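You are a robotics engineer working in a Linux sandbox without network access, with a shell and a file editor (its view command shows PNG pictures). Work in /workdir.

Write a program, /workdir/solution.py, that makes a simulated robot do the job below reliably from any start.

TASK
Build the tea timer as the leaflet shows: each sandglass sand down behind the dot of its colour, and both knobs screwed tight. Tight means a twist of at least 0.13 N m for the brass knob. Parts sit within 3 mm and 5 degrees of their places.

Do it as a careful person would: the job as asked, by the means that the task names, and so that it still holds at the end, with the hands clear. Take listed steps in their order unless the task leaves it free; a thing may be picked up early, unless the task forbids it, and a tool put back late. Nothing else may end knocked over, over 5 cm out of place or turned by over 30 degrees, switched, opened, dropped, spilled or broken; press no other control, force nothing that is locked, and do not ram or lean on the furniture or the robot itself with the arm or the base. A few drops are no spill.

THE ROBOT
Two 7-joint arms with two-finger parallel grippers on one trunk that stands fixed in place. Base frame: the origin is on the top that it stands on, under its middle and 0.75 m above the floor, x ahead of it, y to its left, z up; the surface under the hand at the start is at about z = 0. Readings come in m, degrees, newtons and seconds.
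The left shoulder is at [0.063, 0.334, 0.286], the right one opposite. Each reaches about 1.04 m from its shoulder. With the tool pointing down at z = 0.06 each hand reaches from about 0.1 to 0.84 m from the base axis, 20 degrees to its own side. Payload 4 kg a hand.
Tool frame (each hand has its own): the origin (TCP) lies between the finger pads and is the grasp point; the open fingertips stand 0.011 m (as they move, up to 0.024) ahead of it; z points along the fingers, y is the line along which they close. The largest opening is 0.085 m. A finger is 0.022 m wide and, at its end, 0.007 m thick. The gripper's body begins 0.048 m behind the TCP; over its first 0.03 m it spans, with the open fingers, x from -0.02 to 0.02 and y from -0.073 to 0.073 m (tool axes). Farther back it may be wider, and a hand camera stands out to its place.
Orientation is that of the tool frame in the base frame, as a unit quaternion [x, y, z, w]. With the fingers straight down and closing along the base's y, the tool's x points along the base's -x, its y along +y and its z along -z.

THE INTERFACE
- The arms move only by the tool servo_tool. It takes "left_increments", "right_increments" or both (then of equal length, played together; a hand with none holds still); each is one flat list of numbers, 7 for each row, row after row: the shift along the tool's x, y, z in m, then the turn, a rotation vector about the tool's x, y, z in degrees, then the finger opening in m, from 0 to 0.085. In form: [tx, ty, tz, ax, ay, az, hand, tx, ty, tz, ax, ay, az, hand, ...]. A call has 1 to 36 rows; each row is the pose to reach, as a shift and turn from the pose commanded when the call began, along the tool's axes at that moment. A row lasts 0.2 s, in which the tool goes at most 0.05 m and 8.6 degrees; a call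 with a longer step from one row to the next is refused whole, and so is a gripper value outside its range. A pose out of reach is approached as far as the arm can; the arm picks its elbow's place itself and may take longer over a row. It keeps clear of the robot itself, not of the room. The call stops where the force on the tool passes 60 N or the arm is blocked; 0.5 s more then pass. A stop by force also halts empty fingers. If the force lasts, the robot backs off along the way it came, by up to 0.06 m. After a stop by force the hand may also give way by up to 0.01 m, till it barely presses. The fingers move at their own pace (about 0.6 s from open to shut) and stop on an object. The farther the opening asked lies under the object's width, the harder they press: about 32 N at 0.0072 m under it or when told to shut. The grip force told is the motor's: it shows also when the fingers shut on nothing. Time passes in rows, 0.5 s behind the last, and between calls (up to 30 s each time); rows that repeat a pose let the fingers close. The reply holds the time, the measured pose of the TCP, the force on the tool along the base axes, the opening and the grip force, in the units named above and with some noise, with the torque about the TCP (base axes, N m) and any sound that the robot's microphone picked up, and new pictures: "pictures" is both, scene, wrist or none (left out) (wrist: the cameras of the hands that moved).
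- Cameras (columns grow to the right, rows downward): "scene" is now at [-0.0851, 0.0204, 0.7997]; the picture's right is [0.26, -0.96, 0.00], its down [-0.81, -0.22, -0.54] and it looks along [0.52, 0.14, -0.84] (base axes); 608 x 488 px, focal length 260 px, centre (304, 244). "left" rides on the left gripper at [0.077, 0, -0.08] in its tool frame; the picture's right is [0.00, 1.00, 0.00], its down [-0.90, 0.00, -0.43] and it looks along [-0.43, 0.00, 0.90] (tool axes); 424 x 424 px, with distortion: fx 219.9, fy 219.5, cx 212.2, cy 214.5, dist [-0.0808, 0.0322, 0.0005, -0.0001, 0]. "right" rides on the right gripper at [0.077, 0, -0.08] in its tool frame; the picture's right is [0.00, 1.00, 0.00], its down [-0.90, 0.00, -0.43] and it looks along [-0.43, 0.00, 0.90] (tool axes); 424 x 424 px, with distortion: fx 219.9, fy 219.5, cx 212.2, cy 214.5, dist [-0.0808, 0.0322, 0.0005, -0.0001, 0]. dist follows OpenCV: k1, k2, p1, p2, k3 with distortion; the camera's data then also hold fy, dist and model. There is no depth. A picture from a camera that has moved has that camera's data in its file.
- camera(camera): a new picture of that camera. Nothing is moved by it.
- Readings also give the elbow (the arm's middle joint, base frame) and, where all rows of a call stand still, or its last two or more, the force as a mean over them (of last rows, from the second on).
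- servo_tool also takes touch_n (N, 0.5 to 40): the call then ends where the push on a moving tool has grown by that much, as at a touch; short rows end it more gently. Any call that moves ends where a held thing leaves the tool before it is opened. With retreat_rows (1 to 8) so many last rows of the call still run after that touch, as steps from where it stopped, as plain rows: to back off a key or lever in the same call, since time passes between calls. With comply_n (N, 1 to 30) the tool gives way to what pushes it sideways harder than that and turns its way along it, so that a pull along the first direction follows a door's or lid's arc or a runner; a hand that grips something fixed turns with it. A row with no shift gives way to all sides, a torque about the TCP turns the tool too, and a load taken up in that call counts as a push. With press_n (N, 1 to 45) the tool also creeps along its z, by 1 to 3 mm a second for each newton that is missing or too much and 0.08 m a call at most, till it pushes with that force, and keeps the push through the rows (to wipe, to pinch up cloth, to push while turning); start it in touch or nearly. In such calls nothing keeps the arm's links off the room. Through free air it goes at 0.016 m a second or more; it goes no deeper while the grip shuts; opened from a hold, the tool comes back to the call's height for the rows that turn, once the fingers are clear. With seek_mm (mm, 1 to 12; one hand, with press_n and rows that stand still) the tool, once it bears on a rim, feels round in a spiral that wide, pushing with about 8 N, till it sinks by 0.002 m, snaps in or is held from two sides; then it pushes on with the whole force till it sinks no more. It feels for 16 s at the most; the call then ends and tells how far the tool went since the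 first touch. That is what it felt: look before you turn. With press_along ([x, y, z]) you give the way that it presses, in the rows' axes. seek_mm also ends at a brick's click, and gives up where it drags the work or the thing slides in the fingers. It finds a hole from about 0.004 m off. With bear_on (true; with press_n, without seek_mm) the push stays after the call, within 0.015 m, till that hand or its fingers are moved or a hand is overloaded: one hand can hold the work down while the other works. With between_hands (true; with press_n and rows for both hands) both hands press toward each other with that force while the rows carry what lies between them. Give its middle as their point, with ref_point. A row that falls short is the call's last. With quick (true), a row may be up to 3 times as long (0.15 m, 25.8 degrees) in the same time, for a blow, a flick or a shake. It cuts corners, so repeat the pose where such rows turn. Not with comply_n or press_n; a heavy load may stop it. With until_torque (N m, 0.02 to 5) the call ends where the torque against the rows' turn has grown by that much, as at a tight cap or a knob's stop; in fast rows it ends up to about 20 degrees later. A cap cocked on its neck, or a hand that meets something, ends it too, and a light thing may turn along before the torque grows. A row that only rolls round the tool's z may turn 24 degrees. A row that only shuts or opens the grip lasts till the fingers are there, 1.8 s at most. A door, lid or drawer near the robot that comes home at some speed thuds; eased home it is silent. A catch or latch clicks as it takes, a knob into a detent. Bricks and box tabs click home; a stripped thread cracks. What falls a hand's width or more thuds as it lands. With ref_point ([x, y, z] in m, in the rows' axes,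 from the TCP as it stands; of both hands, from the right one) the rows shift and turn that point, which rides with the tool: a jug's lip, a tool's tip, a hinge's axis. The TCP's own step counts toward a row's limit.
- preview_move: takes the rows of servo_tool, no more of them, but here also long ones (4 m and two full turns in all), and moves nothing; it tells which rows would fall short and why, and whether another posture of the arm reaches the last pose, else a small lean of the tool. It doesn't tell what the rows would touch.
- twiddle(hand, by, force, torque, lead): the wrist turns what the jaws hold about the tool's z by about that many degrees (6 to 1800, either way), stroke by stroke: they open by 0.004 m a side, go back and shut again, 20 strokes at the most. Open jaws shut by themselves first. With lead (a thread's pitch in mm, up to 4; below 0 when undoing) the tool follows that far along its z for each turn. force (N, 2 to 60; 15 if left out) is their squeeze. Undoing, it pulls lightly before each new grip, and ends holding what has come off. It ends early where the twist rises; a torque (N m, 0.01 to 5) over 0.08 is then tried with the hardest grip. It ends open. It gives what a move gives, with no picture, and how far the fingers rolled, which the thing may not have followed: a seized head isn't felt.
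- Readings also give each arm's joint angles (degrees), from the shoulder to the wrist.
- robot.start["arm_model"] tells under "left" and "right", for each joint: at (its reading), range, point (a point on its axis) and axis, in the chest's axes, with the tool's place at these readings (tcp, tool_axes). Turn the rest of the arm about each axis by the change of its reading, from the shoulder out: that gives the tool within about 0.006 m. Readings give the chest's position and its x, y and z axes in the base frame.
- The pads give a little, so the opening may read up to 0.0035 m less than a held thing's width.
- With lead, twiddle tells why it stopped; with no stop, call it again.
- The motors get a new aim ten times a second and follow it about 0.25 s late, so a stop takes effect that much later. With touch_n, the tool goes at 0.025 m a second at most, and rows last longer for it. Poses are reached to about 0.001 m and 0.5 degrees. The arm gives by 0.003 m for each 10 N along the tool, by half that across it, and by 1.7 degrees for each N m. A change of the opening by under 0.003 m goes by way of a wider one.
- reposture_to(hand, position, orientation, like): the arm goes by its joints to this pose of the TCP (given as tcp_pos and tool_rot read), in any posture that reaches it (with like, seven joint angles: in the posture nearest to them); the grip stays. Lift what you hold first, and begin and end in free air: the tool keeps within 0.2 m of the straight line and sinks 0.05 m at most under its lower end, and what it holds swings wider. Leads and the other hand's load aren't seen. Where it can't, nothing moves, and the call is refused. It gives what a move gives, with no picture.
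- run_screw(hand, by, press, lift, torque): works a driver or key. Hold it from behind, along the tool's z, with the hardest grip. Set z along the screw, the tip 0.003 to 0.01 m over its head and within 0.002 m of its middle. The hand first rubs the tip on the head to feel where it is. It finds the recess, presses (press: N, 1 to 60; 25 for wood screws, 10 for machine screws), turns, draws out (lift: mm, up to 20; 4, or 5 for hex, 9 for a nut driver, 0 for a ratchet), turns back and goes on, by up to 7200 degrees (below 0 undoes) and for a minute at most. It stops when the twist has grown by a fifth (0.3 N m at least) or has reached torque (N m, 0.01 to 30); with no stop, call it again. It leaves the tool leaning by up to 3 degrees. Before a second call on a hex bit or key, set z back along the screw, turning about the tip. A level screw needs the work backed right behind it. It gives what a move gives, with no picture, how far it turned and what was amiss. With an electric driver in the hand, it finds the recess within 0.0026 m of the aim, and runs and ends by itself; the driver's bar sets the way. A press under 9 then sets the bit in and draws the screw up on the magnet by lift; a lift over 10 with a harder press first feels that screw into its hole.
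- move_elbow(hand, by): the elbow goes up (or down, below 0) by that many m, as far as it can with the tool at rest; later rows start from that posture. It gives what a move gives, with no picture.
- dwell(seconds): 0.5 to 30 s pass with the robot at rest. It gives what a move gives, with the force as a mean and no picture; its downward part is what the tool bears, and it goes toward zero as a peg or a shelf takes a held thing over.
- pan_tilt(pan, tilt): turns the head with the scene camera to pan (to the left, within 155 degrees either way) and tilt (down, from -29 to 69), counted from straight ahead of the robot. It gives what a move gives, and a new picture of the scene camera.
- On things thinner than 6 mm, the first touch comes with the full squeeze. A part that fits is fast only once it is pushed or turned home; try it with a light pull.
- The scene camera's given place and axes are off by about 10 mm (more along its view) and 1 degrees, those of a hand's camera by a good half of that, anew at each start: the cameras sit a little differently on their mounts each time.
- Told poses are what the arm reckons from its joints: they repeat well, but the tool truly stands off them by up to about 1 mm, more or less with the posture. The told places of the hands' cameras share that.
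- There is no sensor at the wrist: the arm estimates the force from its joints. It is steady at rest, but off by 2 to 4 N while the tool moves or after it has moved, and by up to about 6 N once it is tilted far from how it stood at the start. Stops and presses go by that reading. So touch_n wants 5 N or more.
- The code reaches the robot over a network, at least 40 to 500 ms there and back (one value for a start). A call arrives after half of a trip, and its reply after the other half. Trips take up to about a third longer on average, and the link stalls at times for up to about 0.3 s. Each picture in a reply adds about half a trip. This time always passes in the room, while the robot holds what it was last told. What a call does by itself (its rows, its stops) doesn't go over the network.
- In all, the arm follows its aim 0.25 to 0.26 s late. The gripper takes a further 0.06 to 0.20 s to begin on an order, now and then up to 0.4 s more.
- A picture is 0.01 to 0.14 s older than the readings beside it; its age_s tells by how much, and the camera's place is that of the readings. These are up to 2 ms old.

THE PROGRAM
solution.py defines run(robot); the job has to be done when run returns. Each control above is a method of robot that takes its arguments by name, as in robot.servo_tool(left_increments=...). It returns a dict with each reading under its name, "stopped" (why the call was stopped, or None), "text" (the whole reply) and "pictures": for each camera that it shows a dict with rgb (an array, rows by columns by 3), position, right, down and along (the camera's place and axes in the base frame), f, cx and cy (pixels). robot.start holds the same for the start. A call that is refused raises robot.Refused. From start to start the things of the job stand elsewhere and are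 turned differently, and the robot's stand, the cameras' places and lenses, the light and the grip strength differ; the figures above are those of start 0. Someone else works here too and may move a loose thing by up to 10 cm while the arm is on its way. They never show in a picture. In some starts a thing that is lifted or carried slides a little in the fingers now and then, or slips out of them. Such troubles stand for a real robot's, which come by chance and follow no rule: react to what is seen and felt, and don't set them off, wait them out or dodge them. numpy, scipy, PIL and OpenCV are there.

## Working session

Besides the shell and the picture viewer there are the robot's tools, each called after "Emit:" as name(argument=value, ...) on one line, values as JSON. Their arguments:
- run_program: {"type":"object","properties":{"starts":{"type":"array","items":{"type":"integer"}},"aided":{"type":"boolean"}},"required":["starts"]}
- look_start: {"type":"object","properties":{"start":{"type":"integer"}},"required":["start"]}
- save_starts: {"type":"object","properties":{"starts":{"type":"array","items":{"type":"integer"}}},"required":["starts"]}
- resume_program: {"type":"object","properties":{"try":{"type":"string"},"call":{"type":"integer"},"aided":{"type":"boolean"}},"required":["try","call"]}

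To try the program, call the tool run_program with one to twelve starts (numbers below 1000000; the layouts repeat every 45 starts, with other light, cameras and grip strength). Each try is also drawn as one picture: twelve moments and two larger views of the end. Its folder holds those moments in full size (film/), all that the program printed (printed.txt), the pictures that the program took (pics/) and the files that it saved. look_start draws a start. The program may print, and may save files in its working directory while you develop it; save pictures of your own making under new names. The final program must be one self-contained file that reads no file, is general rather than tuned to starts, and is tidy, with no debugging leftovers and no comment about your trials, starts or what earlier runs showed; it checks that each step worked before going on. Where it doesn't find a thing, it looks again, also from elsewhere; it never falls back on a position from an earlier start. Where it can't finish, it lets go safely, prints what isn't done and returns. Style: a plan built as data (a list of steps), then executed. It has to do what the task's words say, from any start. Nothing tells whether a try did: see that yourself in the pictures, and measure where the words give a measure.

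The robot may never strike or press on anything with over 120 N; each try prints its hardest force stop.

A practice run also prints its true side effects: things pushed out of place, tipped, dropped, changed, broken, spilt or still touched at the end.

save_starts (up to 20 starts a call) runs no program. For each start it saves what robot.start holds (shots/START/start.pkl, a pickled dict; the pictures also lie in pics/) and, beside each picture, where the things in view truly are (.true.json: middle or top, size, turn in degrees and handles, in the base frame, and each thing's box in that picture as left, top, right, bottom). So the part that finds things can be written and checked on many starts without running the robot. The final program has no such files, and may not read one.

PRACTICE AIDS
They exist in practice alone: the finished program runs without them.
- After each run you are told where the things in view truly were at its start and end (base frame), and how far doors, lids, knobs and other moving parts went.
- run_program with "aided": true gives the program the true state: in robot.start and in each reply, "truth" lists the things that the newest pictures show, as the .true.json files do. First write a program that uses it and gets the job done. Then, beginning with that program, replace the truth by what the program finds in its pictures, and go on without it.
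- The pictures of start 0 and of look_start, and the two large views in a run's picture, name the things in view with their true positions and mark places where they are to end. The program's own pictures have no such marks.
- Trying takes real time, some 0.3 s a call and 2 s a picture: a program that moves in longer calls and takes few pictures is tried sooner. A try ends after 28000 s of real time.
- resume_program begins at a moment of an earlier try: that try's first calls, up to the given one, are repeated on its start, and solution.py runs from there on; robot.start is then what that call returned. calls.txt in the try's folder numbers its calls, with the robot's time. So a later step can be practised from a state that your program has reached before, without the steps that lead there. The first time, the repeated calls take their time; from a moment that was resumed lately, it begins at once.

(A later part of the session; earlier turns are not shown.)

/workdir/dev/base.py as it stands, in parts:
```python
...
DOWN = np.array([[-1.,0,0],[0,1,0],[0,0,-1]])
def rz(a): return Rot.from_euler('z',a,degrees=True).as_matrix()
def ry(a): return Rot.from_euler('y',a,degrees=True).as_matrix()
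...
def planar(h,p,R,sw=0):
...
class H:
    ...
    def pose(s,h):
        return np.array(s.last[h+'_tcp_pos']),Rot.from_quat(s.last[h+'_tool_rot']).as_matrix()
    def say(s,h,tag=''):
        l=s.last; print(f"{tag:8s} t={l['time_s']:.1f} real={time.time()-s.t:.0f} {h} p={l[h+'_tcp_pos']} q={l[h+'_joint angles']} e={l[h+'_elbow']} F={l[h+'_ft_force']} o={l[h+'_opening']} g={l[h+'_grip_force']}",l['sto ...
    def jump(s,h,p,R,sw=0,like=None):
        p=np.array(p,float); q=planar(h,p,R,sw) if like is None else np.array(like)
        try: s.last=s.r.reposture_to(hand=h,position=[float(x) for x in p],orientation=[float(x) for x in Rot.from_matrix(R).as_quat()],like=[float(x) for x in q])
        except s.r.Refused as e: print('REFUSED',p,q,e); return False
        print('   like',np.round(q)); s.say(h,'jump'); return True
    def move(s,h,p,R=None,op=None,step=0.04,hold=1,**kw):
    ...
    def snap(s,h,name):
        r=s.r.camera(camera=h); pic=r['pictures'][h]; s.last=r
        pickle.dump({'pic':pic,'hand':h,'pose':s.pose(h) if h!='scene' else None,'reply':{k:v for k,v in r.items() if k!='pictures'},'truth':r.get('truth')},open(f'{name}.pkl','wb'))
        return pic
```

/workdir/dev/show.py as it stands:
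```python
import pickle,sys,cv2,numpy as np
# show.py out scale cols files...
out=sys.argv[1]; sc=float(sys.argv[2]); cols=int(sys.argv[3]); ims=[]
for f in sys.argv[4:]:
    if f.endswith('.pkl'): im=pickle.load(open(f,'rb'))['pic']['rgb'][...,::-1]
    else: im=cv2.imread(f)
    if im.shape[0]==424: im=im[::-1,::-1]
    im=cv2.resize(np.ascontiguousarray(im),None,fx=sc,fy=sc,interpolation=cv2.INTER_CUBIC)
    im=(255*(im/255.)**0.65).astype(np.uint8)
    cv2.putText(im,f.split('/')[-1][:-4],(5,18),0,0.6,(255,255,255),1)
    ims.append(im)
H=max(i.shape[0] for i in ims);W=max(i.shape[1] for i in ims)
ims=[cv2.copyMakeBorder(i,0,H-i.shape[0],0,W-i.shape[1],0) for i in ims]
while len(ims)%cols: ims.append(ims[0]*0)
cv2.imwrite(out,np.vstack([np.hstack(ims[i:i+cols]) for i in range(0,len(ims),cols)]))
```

```bash
cd /workdir
sed -i "s/pic=r\['pictures'\]\[h\]; s.last=r/pic=r['pictures'][h]; s.truth=r.get('truth')/; s/'reply':{k:v for k,v in r.items() if k!='pictures'}/'reply':{k:v for k,v in s.last.items() if k!='pictures'}/" dev/base.py
cat dev/base.py > solution.py; cat >> solution.py <<'E'
def run(robot):
    h=H(robot)
    h.jump('right',[0.36,-0.3,0.3],rz(-30)@DOWN)
    h.jump('left',[0.33,0.15,0.3],rz(10)@DOWN)
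    F=np.array([0.245,0.05,0])
    h.jump('left',F+[0,0,0.26],rz(-20)@DOWN)
    for i,yaw in enumerate((-20,30,80,130,180,230)):
        h.move('left',F+rz(yaw)@[0.02,0,0.17],rz(yaw)@DOWN); h.snap('left',f'foot{i}')
    h.move('left',F+[0,0,0.26])
    h.jump('left',[0.28,0.15,0.27],rz(-90)@DOWN)
    h.move('left',F+[0.0,0.08,0.16],rz(-90)@ry(-20)@DOWN); h.snap('left','side0')
    h.move('left',[0.28,0.15,0.27],rz(-90)@DOWN)
    h.jump('left',[0.3,0.09,0.31],rz(-90)@ry(-65)@DOWN)
    h.jump('right',[0.3,-0.05,0.22],rz(-90)@DOWN)
    h.snap('left','grip0')
    h.move('right',[0.3,-0.05,0.22],rz(0)@DOWN);h.snap('left','grip1')
    h.move('right',[0.3,-0.05,0.22],rz(-90)@DOWN,op=0.024,hold=4);h.snap('left','grip2');h.snap('right','own24')
    h.move('right',[0.3,-0.05,0.22],op=0.045,hold=4);h.snap('left','grip3');h.snap('right','own45')
    h.jump('left',[0.33,0.2,0.3],rz(-90)@DOWN)
    h.move('right',[0.3,-0.1,0.22],rz(0)@DOWN,op=0.085)
    for i,(p,yaw,t) in enumerate([([0.24,-0.155,0.12],0,0),([0.22,-0.155,0.075],0,-20),([0.23,-0.155,0.12],-45,0),([0.24,-0.12,0.12],-90,0),([0.26,-0.16,0.14],-135,0),([0.24,-0.16,0.14],-180,0)]):
        h.move('right',p,rz(yaw)@ry(t)@DOWN);h.snap('right',f'part{i}')
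E
```

```text
(no output)
```

Emit:
run_program(starts=[0], aided=true)

```text
start 0: the program ran to its end; ended at 104 s after 45 calls; force stops 0; side effects: none; picture: runs/007_start0/film.png
truly, at the start (base frame, m): red sandglass middle [0.182, 0.305, 0.057], turned -93.0 degrees; green sandglass middle [0.218, 0.25, 0.056], turned 29.0 degrees; yellow sandglass middle [0.274, 0.371, 0.021], turned 12.0 degrees; turned pillar middle [0.3, -0.113, 0.05], turned -90.0 degrees; turned pillar middle [0.3, -0.198, 0.05], turned -90.0 degrees; walnut top plate middle [0.182, -0.157, 0.022], turned -90.0 degrees; brass knob middle [0.247, -0.113, 0.018], turned 180.0 degrees; brass knob middle [0.247, -0.198, 0.018], turned 180.0 degrees; kettle lid middle [0.456, -0.122, 0.207], turned to 80.0 degrees (shut 0.0, open 80.0); electric kettle middle [0.461, -0.09, 0.074], turned -99.0 degrees; bottle cap middle [0.65, 0.523, 0.174], turned -52.0 degrees; stoneware cup middle [0.419, 0.037, 0.035], turned 111.0 degrees; tea timer leaflet middle [0.632, 0.205, 0.147], turned -90.0 degrees; kettle switch middle [0.451, -0.151, 0.016], turned to 0.0 degrees (shut 0.0, open 14.0); stoneware cup middle [0.518, 0.037, 0.035], turned -23.0 degrees; water bottle middle [0.65, 0.523, 0.089], turned -52.0 degrees
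truly, at the end (base frame, m): red sandglass middle [0.182, 0.305, 0.057], turned -93.0 degrees; green sandglass middle [0.218, 0.25, 0.056], turned 29.0 degrees; yellow sandglass middle [0.274, 0.371, 0.021], turned 12.0 degrees; turned pillar middle [0.3, -0.113, 0.05], turned -90.0 degrees; turned pillar middle [0.3, -0.198, 0.05], turned -90.0 degrees; walnut top plate middle [0.182, -0.157, 0.022], turned -90.0 degrees; brass knob middle [0.247, -0.113, 0.018], turned 180.0 degrees; brass knob middle [0.247, -0.198, 0.018], turned 180.0 degrees; pillar board middle [0.235, -0.158, 0.012], turned -90.0 degrees; kettle lid button middle [0.452, -0.145, 0.148], slid to -0.0 (shut 0.0, open 0.003); kettle lid middle [0.456, -0.122, 0.207], turned to 80.0 degrees (shut 0.0, open 80.0); slate timer foot middle [0.245, 0.05, 0.065], turned -90.0 degrees; electric kettle middle [0.461, -0.09, 0.074], turned -99.0 degrees; stoneware cup middle [0.419, 0.037, 0.035], turned 111.0 degrees; stoneware cup middle [0.419, 0.125, 0.035], turned 44.0 degrees; cleaning cloth middle [0.345, -0.411, 0.005], its own corners [[0.197, -0.362, 0.001], [0.333, -0.545, 0.001], [0.475, -0.464, 0.025], [0.344, -0.292, 0.023]], 66% lying open
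truly, parts that move: kettle lid turns from 0 (shut) to 80 (open) degrees: 80 at the start, 80 to 80 on the way, 80 at the end; kettle switch turns from 0 (shut) to 14 (open) degrees: 0 at the start, 0 to 0 on the way, 0 at the end; earbud case lid turns from 0 (shut) to 100 (open) degrees: -0 at the start, -0 to -0 on the way, -0 at the end; kettle lid button slides from 0 (shut) to 3 (open) mm: -0 at the start, -0 to -0 on the way, -0 at the end
1, 0.3179, 0.706] F=[0.5, -1.7, 0.7] o=0.0852 g=0.1 
move     t=50.1 real=47 left p=[0.28, 0.1512, 0.2701] q=[48.8, -1.0, 10.2, 114.8, -0.2, 66.0, -128.7] e=[0.06, 0.3378, 0.7069] F=[-0.5, -0.6, -0.9] o=0.0852 g=0.1 
   like [-10.   9.   0. 137. -68.  75. -35.]
jump     t=56.1 real=53 left p=[0.3002, 0.0904, 0.3097] q=[-7.4, 9.4, 2.9, 136.9, -67.9, 75.4, -34.3] e=[0.1281, 0.3441, 0.7012] F=[-1.7, -0.6, 0.3] o=0.0852 g=0.0 
   like [ 49.  14.   0. 108.  -0.  58.  41.]
jump     t=62.6 real=59 right p=[0.3002, -0.0504, 0.2202] q=[47.8, 14.0, -1.8, 107.6, 0.7, 58.6, 40.3] e=[0.1321, -0.258, 0.694] F=[-0.4, 0.9, 1.1] o=0.0852 g=0.1 
move     t=67.0 real=64 right p=[0.3, -0.0501, 0.2201] q=[33.7, 14.9, -19.3, 107.4, 5.8, 58.3, 124.5] e=[0.1521, -0.276, 0.693] F=[-0.6, 0.5, 1.0] o=0.0852 g=0.1 
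move     t=71.8 real=71 right p=[0.3001, -0.0495, 0.2193] q=[47.1, 14.3, -2.7, 107.4, 0.8, 58.6, 40.0] e=[0.134, -0.258, 0.694] F=[0.5, 0.8, 0.6] o=0.0237 g=0.2 
move     t=75.5 real=77 right p=[0.3, -0.0494, 0.2203] q=[47.1, 14.2, -2.7, 107.3, 0.8, 58.8, 40.0] e=[0.134, -0.258, 0.694] F=[0.6, 0.3, 0.5] o=0.0456 g=0.1 
   like [  26.    0.    0.  108.   -0.   72. -116.]
jump     t=82.0 real=87 left p=[0.3299, 0.1995, 0.3001] q=[16.0, 0.3, -9.4, 107.7, -0.2, 71.9, -115.1] e=[0.062, 0.335, 0.707] F=[-2.0, 0.0, -1.7] o=0.0852 g=0.1 
move     t=85.5 real=92 right p=[0.2991, -0.1008, 0.2202] q=[29.3, 10.0, -16.7, 113.5, 3.6, 56.9, 132.2] e=[0.1249, -0.3001, 0.7008] F=[0.3, 1.7, 0.6] o=0.0852 g=0.1 
move     t=87.5 real=94 right p=[0.2398, -0.1551, 0.1204] q=[29.2, 12.7, -16.7, 136.2, 6.4, 31.6, 128.7] e=[0.142, -0.291, 0.6969] F=[-0.5, 1.9, -0.5] o=0.0852 g=0.1 
move     t=90.3 real=99 right p=[0.2292, -0.1543, 0.097] q=[35.5, 15.4, -25.4, 144.9, 45.3, 22.1, 77.8] e=[0.153, -0.271, 0.6918] F=[-0.8, 0.7, 1.9] o=0.0852 g=0.1 
move     t=93.4 real=103 right p=[0.2304, -0.1553, 0.1193] q=[19.9, 13.5, -29.5, 137.2, 12.5, 31.3, 75.7] e=[0.1521, -0.3031, 0.6961] F=[-1.2, 1.1, 0.2] o=0.0852 g=0.1 
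move     t=96.5 real=108 right p=[0.2403, -0.1203, 0.1201] q=[33.5, 15.9, -18.4, 131.7, 8.4, 33.9, 31.9] e=[0.1578, -0.272, 0.6912] F=[-0.8, 0.3, 0.3] o=0.0852 g=0.1 
move     t=99.6 real=112 right p=[0.2598, -0.1601, 0.14] q=[33.4, 10.3, -8.0, 132.7, 2.8, 37.2, 1.3] e=[0.1251, -0.294, 0.7001] F=[-0.2, 0.5, -0.1] o=0.0852 g=0.1 
move     t=102.6 real=117 right p=[0.2398, -0.1594, 0.1401] q=[41.3, 8.2, -2.1, 135.2, 0.4, 36.3, -43.5] e=[0.109, -0.2951, 0.7021] F=[0.0, 0.1, 1.1] o=0.0852 g=0.1
```

```bash
cd /workdir; R=$(ls -d runs/*start0 | tail -1); echo $R; cut -c1-150 $R/printed.txt;  python3 dev/show.py v/a.png 1.5 2 $R/grip{0,1,2,3}.pkl; python3 dev/show.py v/b.png 1.25 3 $R/{foot0,foot2,side0,part1,part3,own24}.pkl
```

```text
runs/007_start0
   like [  6.   0.  -0. 108.   0.  72. 144.]
jump     t=2.3 real=2 right p=[0.3598, -0.301, 0.2995] q=[11.6, -0.1, 6.4, 108.2, -0.1, 71.6, 144.8] e=[0.0611, -0.3349, 0.707] F=[-0.8, 1.5, -0.4] o=
   like [ 34.   3.  -0. 104.   0.  72. 136.]
jump     t=17.7 real=12 left p=[0.33, 0.1503, 0.2999] q=[32.6, 3.6, -0.8, 104.3, -0.1, 72.3, 136.6] e=[0.0851, 0.3199, 0.7059] F=[0.9, 0.1, -1.3] o=0.
   like [ 57.   7.  -0. 108.   0.  65. 143.]
jump     t=20.0 real=15 left p=[0.2447, 0.0499, 0.2601] q=[54.3, 6.9, -2.3, 108.3, 0.3, 64.6, 143.5] e=[0.0939, 0.2921, 0.704] F=[1.2, -0.7, -1.1] o=0
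move     t=21.8 real=16 left p=[0.2641, 0.0437, 0.1699] q=[54.9, 16.3, 0.9, 115.7, -0.5, 48.1, 146.3] e=[0.132, 0.2361, 0.6899] F=[0.8, 1.0, -0.3] o=0
move     t=25.2 real=20 left p=[0.2626, 0.0598, 0.1697] q=[60.3, 14.6, 9.2, 118.3, -3.4, 47.3, 100.9] e=[0.1181, 0.2401, 0.6932] F=[-1.1, -2.3, -1.0] 
move     t=28.4 real=24 left p=[0.2482, 0.0699, 0.1703] q=[70.3, 12.9, 19.2, 121.2, -5.2, 46.9, 52.0] e=[0.0979, 0.2421, 0.6959] F=[-0.4, -1.0, -0.6] 
move     t=31.6 real=28 left p=[0.2318, 0.0654, 0.1702] q=[81.0, 12.6, 28.7, 122.5, -8.1, 46.6, 2.6] e=[0.0809, 0.2369, 0.6961] F=[1.6, 0.7, -0.8] o=0
move     t=35.1 real=32 left p=[0.2248, 0.0502, 0.1704] q=[91.4, 14.8, 39.1, 121.2, -12.5, 47.8, -44.5] e=[0.0638, 0.218, 0.6919] F=[-0.5, -0.4, -1.7]
move     t=38.4 real=35 left p=[0.2328, 0.0343, 0.1699] q=[98.6, 19.5, 50.4, 118.4, -19.7, 50.8, -87.4] e=[0.0459, 0.1848, 0.6808] F=[0.2, -1.0, -0.5]
move     t=40.8 real=39 left p=[0.2451, 0.0504, 0.2593] q=[102.8, 8.9, 54.0, 109.6, -8.1, 65.5, -95.9] e=[0.052, 0.26, 0.701] F=[0.7, 0.0, -1.0] o=0.0
   like [  39.   -0.    0.  114.    0.   66. -129.]
jump     t=44.9 real=41 left p=[0.2801, 0.1505, 0.2701] q=[50.6, -0.9, 11.7, 114.7, 0.1, 66.1, -129.0] e=[0.0612, 0.338, 0.707] F=[0.1, -1.2, -0.8] o=
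move     t=47.1 real=44 left p=[0.2451, 0.1296, 0.1597] q=[43.3, 3.0, 17.1, 141.3, -36.4, 32.2, -85.8] e=[0.081, 0.3179, 0.706] F=[0.5, -1.7, 0.7] o=0
move     t=50.1 real=47 left p=[0.28, 0.1512, 0.2701] q=[48.8, -1.0, 10.2, 114.8, -0.2, 66.0, -128.7] e=[0.06, 0.3378, 0.7069] F=[-0.5, -0.6, -0.9] o=
   like [-10.   9.   0. 137. -68.  75. -35.]
jump     t=56.1 real=53 left p=[0.3002, 0.0904, 0.3097] q=[-7.4, 9.4, 2.9, 136.9, -67.9, 75.4, -34.3] e=[0.1281, 0.3441, 0.7012] F=[-1.7, -0.6, 0.3] o
   like [ 49.  14.   0. 108.  -0.  58.  41.]
jump     t=62.6 real=59 right p=[0.3002, -0.0504, 0.2202] q=[47.8, 14.0, -1.8, 107.6, 0.7, 58.6, 40.3] e=[0.1321, -0.258, 0.694] F=[-0.4, 0.9, 1.1] o=
move     t=67.0 real=64 right p=[0.3, -0.0501, 0.2201] q=[33.7, 14.9, -19.3, 107.4, 5.8, 58.3, 124.5] e=[0.1521, -0.276, 0.693] F=[-0.6, 0.5, 1.0] o=0
move     t=71.8 real=71 right p=[0.3001, -0.0495, 0.2193] q=[47.1, 14.3, -2.7, 107.4, 0.8, 58.6, 40.0] e=[0.134, -0.258, 0.694] F=[0.5, 0.8, 0.6] o=0.
move     t=75.5 real=77 right p=[0.3, -0.0494, 0.2203] q=[47.1, 14.2, -2.7, 107.3, 0.8, 58.8, 40.0] e=[0.134, -0.258, 0.694] F=[0.6, 0.3, 0.5] o=0.045
   like [  26.    0.    0.  108.   -0.   72. -116.]
jump     t=82.0 real=87 left p=[0.3299, 0.1995, 0.3001] q=[16.0, 0.3, -9.4, 107.7, -0.2, 71.9, -115.1] e=[0.062, 0.335, 0.707] F=[-2.0, 0.0, -1.7] o=0
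move     t=85.5 real=92 right p=[0.2991, -0.1008, 0.2202] q=[29.3, 10.0, -16.7, 113.5, 3.6, 56.9, 132.2] e=[0.1249, -0.3001, 0.7008] F=[0.3, 1.7, 0.6]
move     t=87.5 real=94 right p=[0.2398, -0.1551, 0.1204] q=[29.2, 12.7, -16.7, 136.2, 6.4, 31.6, 128.7] e=[0.142, -0.291, 0.6969] F=[-0.5, 1.9, -0.5]
move     t=90.3 real=99 right p=[0.2292, -0.1543, 0.097] q=[35.5, 15.4, -25.4, 144.9, 45.3, 22.1, 77.8] e=[0.153, -0.271, 0.6918] F=[-0.8, 0.7, 1.9] o
move     t=93.4 real=103 right p=[0.2304, -0.1553, 0.1193] q=[19.9, 13.5, -29.5, 137.2, 12.5, 31.3, 75.7] e=[0.1521, -0.3031, 0.6961] F=[-1.2, 1.1, 0.
move     t=96.5 real=108 right p=[0.2403, -0.1203, 0.1201] q=[33.5, 15.9, -18.4, 131.7, 8.4, 33.9, 31.9] e=[0.1578, -0.272, 0.6912] F=[-0.8, 0.3, 0.3]
move     t=99.6 real=112 right p=[0.2598, -0.1601, 0.14] q=[33.4, 10.3, -8.0, 132.7, 2.8, 37.2, 1.3] e=[0.1251, -0.294, 0.7001] F=[-0.2, 0.5, -0.1] o=
move     t=102.6 real=117 right p=[0.2398, -0.1594, 0.1401] q=[41.3, 8.2, -2.1, 135.2, 0.4, 36.3, -43.5] e=[0.109, -0.2951, 0.7021] F=[0.0, 0.1, 1.1] 
```

View /workdir/v/a.png

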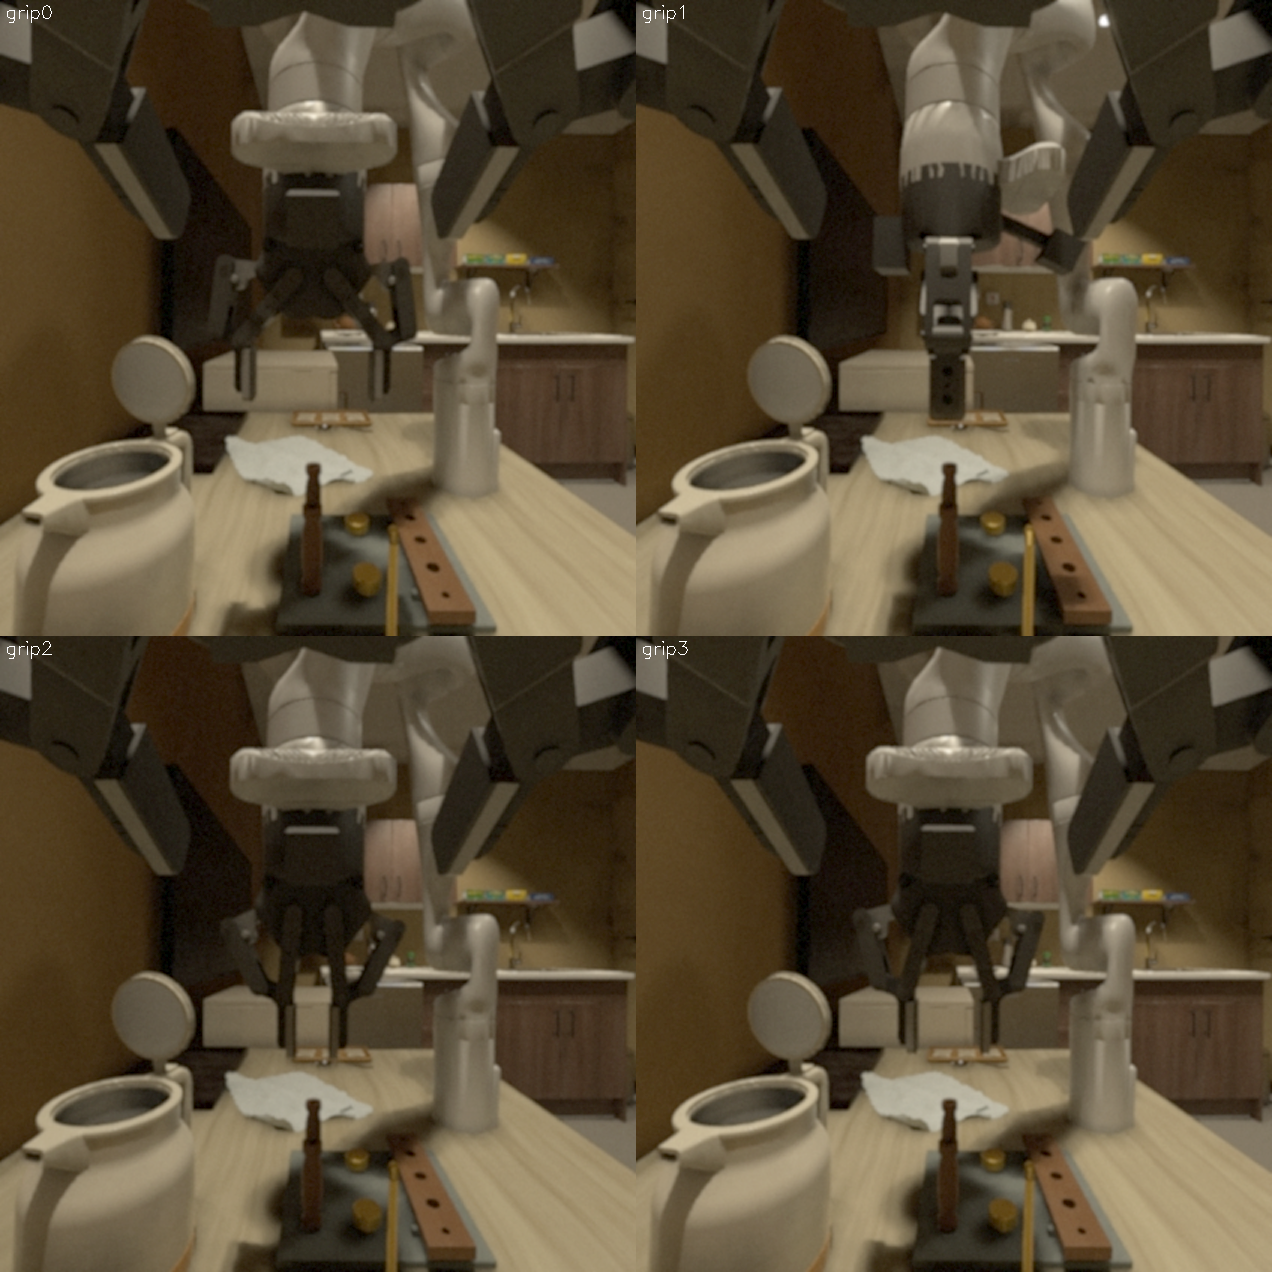

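View /workdir/v/b.png

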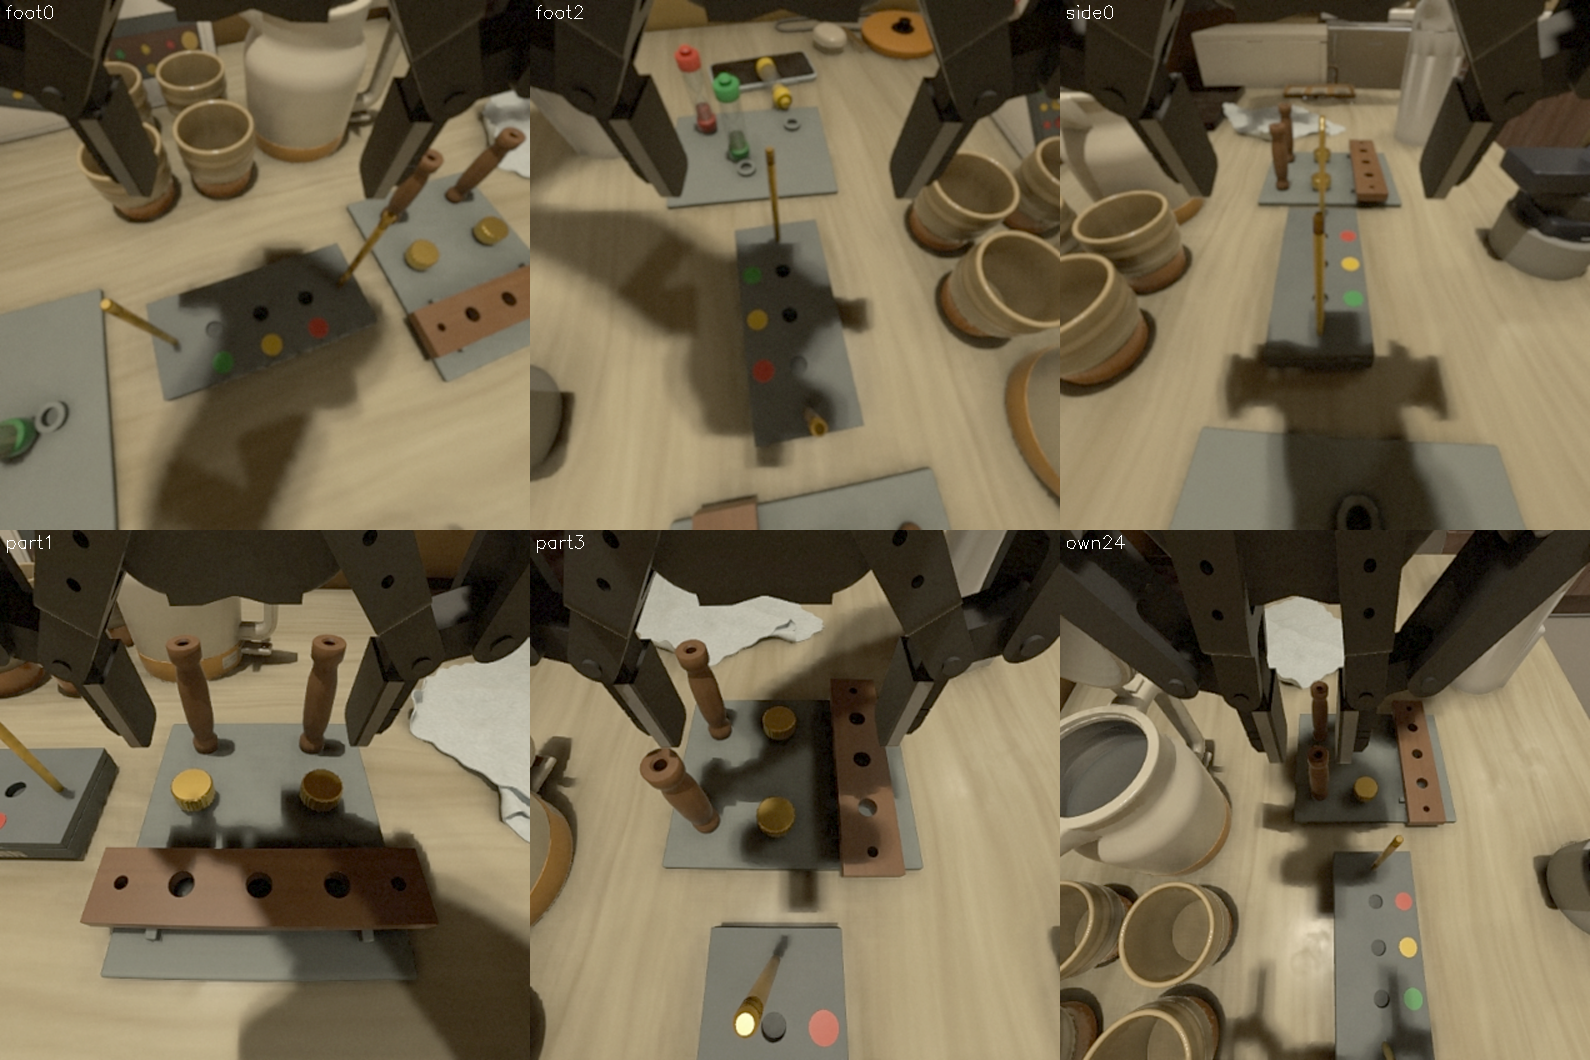

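```bash
cd /workdir; cat > dev/vis0.py <<'E'
import numpy as np, cv2, pickle
from scipy.spatial.transform import Rotation as Rot
from scipy.optimize import least_squares
np.set_printoptions(precision=4,suppress=True,linewidth=200)
class Cam:
    def __init__(s,pic):
        s.rgb=pic['rgb']; s.p=np.array(pic['position']); s.R=Rot.from_matrix(np.c_[pic['right'],pic['down'],pic['along']]).as_matrix()
        s.K=np.array([[pic['f'],0,pic['cx']],[0,pic.get('fy',pic['f']),pic['cy']],[0,0,1]]); s.d=np.array(pic.get('dist',np.zeros(5)),float)
        s.p0,s.R0=s.p.copy(),s.R.copy()
    def set(s,x):
        s.p=s.p0+s.R0@x[:3]; s.R=s.R0@Rot.from_rotvec(x[3:6]).as_matrix(); return s
    def proj(s,P):
        c=(np.asarray(P,float)-s.p)@s.R; x=c[...,0]/c[...,2]; y=c[...,1]/c[...,2]; r=x*x+y*y; k1,k2,p1,p2,k3=s.d
        g=1+r*(k1+r*(k2+r*k3)); 
        return np.stack([(x*g+2*p1*x*y+p2*(r+2*x*x))*s.K[0,0]+s.K[0,2],(y*g+p1*(r+2*y*y)+2*p2*x*y)*s.K[1,1]+s.K[1,2]],-1)
    def ray(s,uv):
        n=cv2.undistortPointsIter(np.array(uv,float).reshape(-1,1,2),s.K,s.d,None,None,(3,30,1e-9)).reshape(-1,2)
        d=np.c_[n,np.ones(len(n))]@s.R.T; return d/np.linalg.norm(d,axis=1)[:,None]
    def plane(s,o,a,b,w,h,res):
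        u,v=np.meshgrid((np.arange(w)-w/2+.5)*res,(np.arange(h)-h/2+.5)*res)
        uv=s.proj(np.array(o)+u[...,None]*np.array(a)+v[...,None]*np.array(b)).astype(np.float32)
        return cv2.remap(s.rgb,uv[...,0],uv[...,1],cv2.INTER_CUBIC)
def load(f): return Cam(pickle.load(open(f,'rb'))['pic'])
def g(im): return (255*(im[...,::-1]/255.)**0.65).astype(np.uint8)
E
cat > dev/m1.py <<'E'
from vis0 import *
R='/workdir/runs/007_start0/'
C=[load(R+f'foot{i}.pkl') for i in range(6)]+[load(R+'side0.pkl'),load('/workdir/runs/005_start0/d.pkl'),load('/workdir/runs/005_start0/c.pkl')]
obs=[]
for c in C:
    im=cv2.GaussianBlur(c.rgb.astype(np.float32),(0,0),0.7)+3; l=np.log(im); ch=np.dstack([l[...,0]-l[...,1],l[...,2]-l[...,1]])
    o=[]
    for k,y in enumerate((0.09,0.05,0.01)):
        uv=c.proj([0.217,y,0.02]); yy,xx=np.mgrid[:424,:424]; near=np.hypot(xx-uv[0],yy-uv[1])<16
        bg=np.median(ch[(np.hypot(xx-uv[0],yy-uv[1])<20)],0)
        d=ch-bg; e=[-d[...,0],-d[...,1],d[...,0]][k]; e=e*near
        m=e>0.5*np.percentile(e[near],95); n,lab,st,ce=cv2.connectedComponentsWithStats(m.astype(np.uint8)); j=1+np.argmax(st[1:,4]); o.append(ce[j])
        u,v=np.round(ce[j]).astype(int); print(c.rgb[v,u],ch[v,u].round(2),end=' | ')
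    print(bg.round(2)); obs.append(o)
obs=np.array(obs)
def res(x): return np.concatenate([(c.set(x).proj(x[6:].reshape(3,3))-o).ravel() for c,o in zip(C,obs)]+[x[:3]/0.005*.2,x[3:6]/0.01*.2])
r=least_squares(res,np.r_[np.zeros(6),np.array([[0.217,y,0.02] for y in (0.09,0.05,0.01)]).ravel()],x_scale=1e-3)
print(r.x[:6],r.x[6:].reshape(3,3)); print(r.fun[:-6].reshape(-1,6).round(2))
np.save('/workdir/v/calL.npy',r.x[:6])
z=r.x[6:].reshape(3,3)[:,2].mean()
cv2.imwrite('/workdir/v/a.png',g(np.vstack([np.hstack([C[i].set(r.x).plane([0.245,0.05,z],[0,-1,0],[-1,0,0],800,400,0.00025) for i in p]) for p in((0,2),(7,4))])))
E
cd dev; python3 m1.py
```

```text
[13 29  6] [-0.73 -1.25] | [61 40  2] [ 0.39 -2.08] | [51  9  3] [ 1.47 -0.67] | [ 0.15 -0.38]
[14 31  6] [-0.69 -1.3 ] | [61 40  1] [ 0.38 -2.27] | [52 10  3] [ 1.48 -0.68] | [ 0.15 -0.37]
[13 31  7] [-0.75 -1.27] | [61 41  3] [ 0.38 -2.03] | [52 10  4] [ 1.41 -0.61] | [ 0.14 -0.38]
[15 32  9] [-0.69 -1.15] | [58 38  3] [ 0.38 -1.92] | [48  9  2] [ 1.43 -0.77] | [ 0.14 -0.38]
[15 33  9] [-0.68 -1.12] | [62 42  5] [ 0.37 -1.82] | [54 18 10] [ 1.01 -0.47] | [ 0.13 -0.35]
[36 62 27] [-0.51 -0.76] | [65 45  6] [ 0.36 -1.66] | [58 19 11] [ 1.03 -0.46] | [ 0.14 -0.35]
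[ 57 115  50] [-0.68 -0.79] | [188 143  28] [ 0.27 -1.52] | [161  48  31] [ 1.15 -0.4 ] | [ 0.12 -0.24]
[24 45 15] [-0.59 -0.97] | [71 49  5] [ 0.36 -1.99] | [61 14  5] [ 1.33 -0.79] | [ 0.15 -0.35]
[15 32  8] [-0.68 -1.18] | [65 45  3] [ 0.36 -2.07] | [56 12  5] [ 1.35 -0.69] | [ 0.14 -0.36]
[-0.0024 -0.0012  0.0057  0.0105 -0.0023 -0.0013] [[0.2188 0.0899 0.023 ]
 [0.2187 0.0504 0.0233]
 [0.2183 0.0106 0.023 ]]
[[-0.41  0.15 -0.05  0.1  -0.02  0.2 ]
 [-0.22 -0.32 -0.08 -0.14 -0.07 -0.19]
 [ 0.07 -0.21 -0.31  0.06 -0.18 -0.03]
 [ 0.09  0.15 -0.17 -0.05 -0.23  0.13]
 [ 0.24 -0.19 -0.02  0.14  0.01  0.11]
 [-0.24  0.34 -0.34 -0.06 -0.    0.12]
 [ 0.17 -0.08  0.38  0.08  0.3  -0.02]
 [ 0.67  0.64 -0.01 -0.37  0.09 -0.45]
 [ 0.43 -0.27 -0.07  0.    0.04  0.17]]
```

View /workdir/v/a.png

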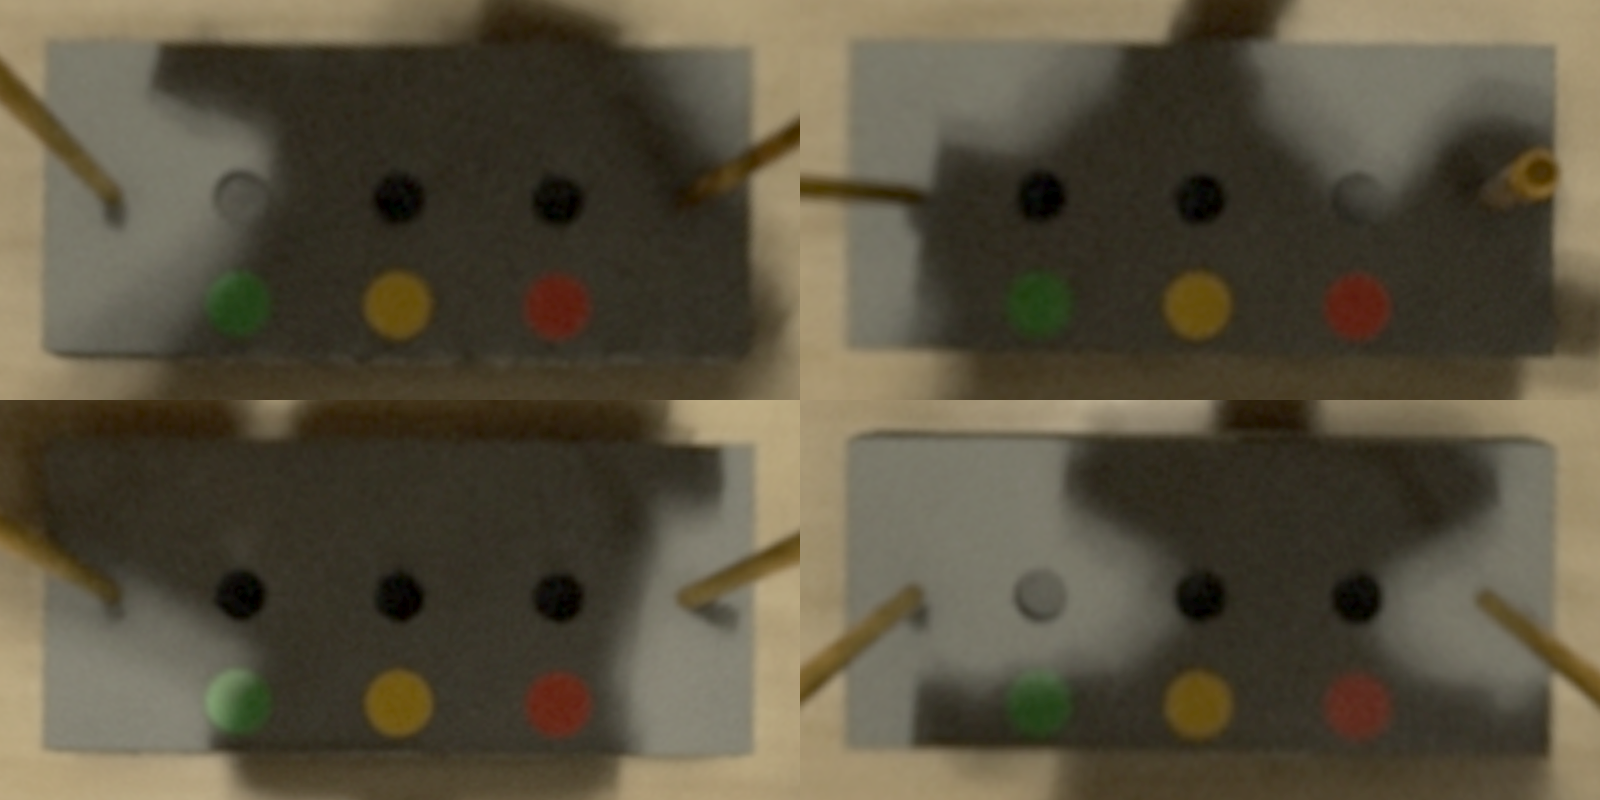

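```bash
cd /workdir
cat dev/base.py > solution.py; cat >> solution.py <<'E'
def run(robot):
    h=H(robot)
    T=robot.start['truth']
    def get(n): return [np.array(t['centre']) for t in T if t['name']==n]
    F=np.array([0.295,0,0.0])
    def txt(): print('   TXT',[l for l in h.last['text'].split('\n') if not l.startswith(('left_','right_','chest','head','time'))])
    def truth(hand,name):
        h.snap(hand,name); print('   TRUTH',[(t['name'],t['centre'],t['yaw'],t['tilt']) for t in h.truth if any(k in t['name'] for k in('glass','pillar','plate','knob','foot')) and 'board' not in t['name']])
    def press(hand,**kw):
        h.last=robot.servo_tool(**{hand+'_increments':[0,0,0,0,0,0,h.open[hand]]*4},**kw); h.say(hand,'press'); txt()
    h.jump('right',[0.3,-0.3,0.3],rz(-90)@DOWN)
    RL=rz(90)@DOWN
    h.jump('left',[0.33,0.2,0.3],RL)
    WATCH=([0.3,-0.06,0.24],rz(90)@ry(-55)@DOWN)
    for i,(n,y) in enumerate((('green',0.04),('yellow',0.0),('red',-0.04))):
        c=get(n+' sandglass')[0]
        h.move('left',[c[0],c[1],0.25],RL,op=0.045); h.move('left',[c[0],c[1],0.15]); h.snap('left',f'pre{n}')
        h.move('left',[c[0],c[1],c[2]+0.046]);h.move('left',[c[0],c[1],c[2]+0.046],op=0.015,hold=4)
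        h.move('left',[c[0],c[1],0.27]); h.snap('left',f'held{n}')
        if i==0:
            h.move('left',[0.3,0.1,0.27]); h.jump('right',[0.3,0.02,0.27],rz(90)@ry(-65)@DOWN@rz(0)); h.snap('right','showglass')
            h.jump('right',[0.3,-0.2,0.27],rz(90)@ry(-30)@DOWN)
        h.move('left',F+[0,y,0.25]); h.move('left',F+[0,y,0.125]); h.snap('left',f'over{n}'); h.snap('right',f'woverm{n}')
        h.move('left',F+[0,y,0.10],touch_n=5,step=0.002); txt(); truth('left',f'touch{n}')
        press('left',press_n=8,seek_mm=4); truth('left',f'in{n}')
        p=h.pose('left')[0]
        if i==0:
            for d in([0.005,0,0],[-0.005,0,0]):
                h.move('left',p+[0,0,0.001]+d,step=0.001); truth('left','x')
            h.move('left',p)
        h.move('left',p,op=0.035,hold=4); h.move('left',p+[0,0,0.13]); truth('left',f'done{n}')
    h.jump('left',[0.3,0.2,0.27],rz(-90)@ry(-30)@DOWN)
    RR=rz(-90)@DOWN
    h.jump('right',[0.33,-0.2,0.3],RR)
    for i,(c,y) in enumerate(zip(get('turned pillar'),(0.072,-0.072))):
        h.move('right',[c[0],c[1],0.25],RR,op=0.04); h.move('right',[c[0],c[1],0.15]); h.snap('right',f'prep{i}')
        h.move('right',[c[0],c[1],0.09]);h.move('right',[c[0],c[1],0.09],op=0.01,hold=4)
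        h.move('right',[c[0],c[1],0.27]); h.snap('right',f'heldp{i}')
        if i==0:
            h.move('right',[0.3,-0.06,0.27]); h.jump('left',[0.3,0.02,0.27],rz(-90)@ry(-65)@DOWN); h.snap('left','showpillar')
            h.jump('left',[0.3,0.25,0.27],rz(-90)@ry(-30)@DOWN)
        h.move('right',F+[0,y,0.27]); h.move('right',F+[0,y,0.222]); h.snap('right',f'overp{i}'); h.snap('left',f'woverp{i}')
        h.move('right',F+[0,y,0.20],touch_n=5,step=0.002); txt()
        if h.last['stopped']: press('right',press_n=8,seek_mm=4)
        p=h.pose('right')[0]
        h.move('right',[p[0],p[1],0.09],touch_n=6,step=0.005); txt(); truth('right',f'inp{i}')
        p=h.pose('right')[0]
        h.move('right',p,op=0.03,hold=4); h.move('right',p+[0,0,0.13]); truth('right',f'donep{i}')
    h.jump('right',[0.38,-0.38,0.35],RR)
    t=[t for t in T if 'plate' in t['name']][0]; c=np.array(t['centre']); RP=rz(t['yaw']+180)@DOWN
    h.jump('left',[0.3,0.0,0.3],RL); h.move('left',[c[0],c[1],0.2],RP,op=0.06); h.move('left',[c[0],c[1],0.08]); h.snap('left','preplate')
    h.move('left',[c[0],c[1],0.036]);h.move('left',[c[0],c[1],0.036],op=0.03,hold=4); h.move('left',[c[0],c[1],0.2]); truth('left','heldplate')
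    h.move('left',F+[0,0,0.2],RL); h.move('left',F+[0,0,0.155]); truth('left','overplate')
    h.move('left',F+[0,0,0.115],touch_n=5,step=0.002); txt(); truth('left','touchplate')
    press('left',press_n=8,seek_mm=4); truth('left','inplate')
    p=h.pose('left')[0]
    h.move('left',p,op=0.055,hold=4); h.move('left',p+[0,0,0.1]); truth('left','doneplate')
    h.jump('left',[0.3,0.25,0.27],rz(-90)@ry(-30)@DOWN)
    h.jump('right',[0.33,-0.2,0.3],RR)
    for i,(c,y) in enumerate(zip(get('brass knob'),(0.072,-0.072))):
        h.move('right',[c[0],c[1],0.2],RR,op=0.04); h.move('right',[c[0],c[1],0.08]); h.snap('right',f'prek{i}')
        h.move('right',[c[0],c[1],0.038]);h.move('right',[c[0],c[1],0.038],op=0.015,hold=4)
        h.move('right',[c[0],c[1],0.24]); h.snap('right',f'heldk{i}')
        if i==0:
            h.move('right',[0.3,-0.06,0.24]); h.jump('left',[0.3,0.01,0.29],rz(-90)@ry(-65)@DOWN); h.snap('left','showknob')
            h.jump('left',[0.3,0.25,0.27],rz(-90)@ry(-30)@DOWN)
        h.move('right',F+[0,y,0.24]); h.move('right',F+[0,y,0.17]); h.snap('right',f'overk{i}'); h.snap('left',f'woverk{i}')
        h.move('right',F+[0,y,0.14],touch_n=5,step=0.002); txt(); truth('right',f'touchk{i}')
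        press('right',press_n=8,seek_mm=4); truth('right',f'ink{i}')
        for k in range(3):
            h.last=robot.twiddle(hand='right',by=720,force=15,torque=0.18,lead=1.0); h.say('right','twiddle'); txt(); truth('right',f'tw{i}{k}')
            if h.last['stopped']: break
        p=h.pose('right')[0]
        h.move('right',p,op=0.04,hold=4); h.move('right',p+[0,0,0.1]); truth('right',f'donek{i}')
        h.move('right',p+[0,0,0.1],RR)
E
```

```text
(no output)
```

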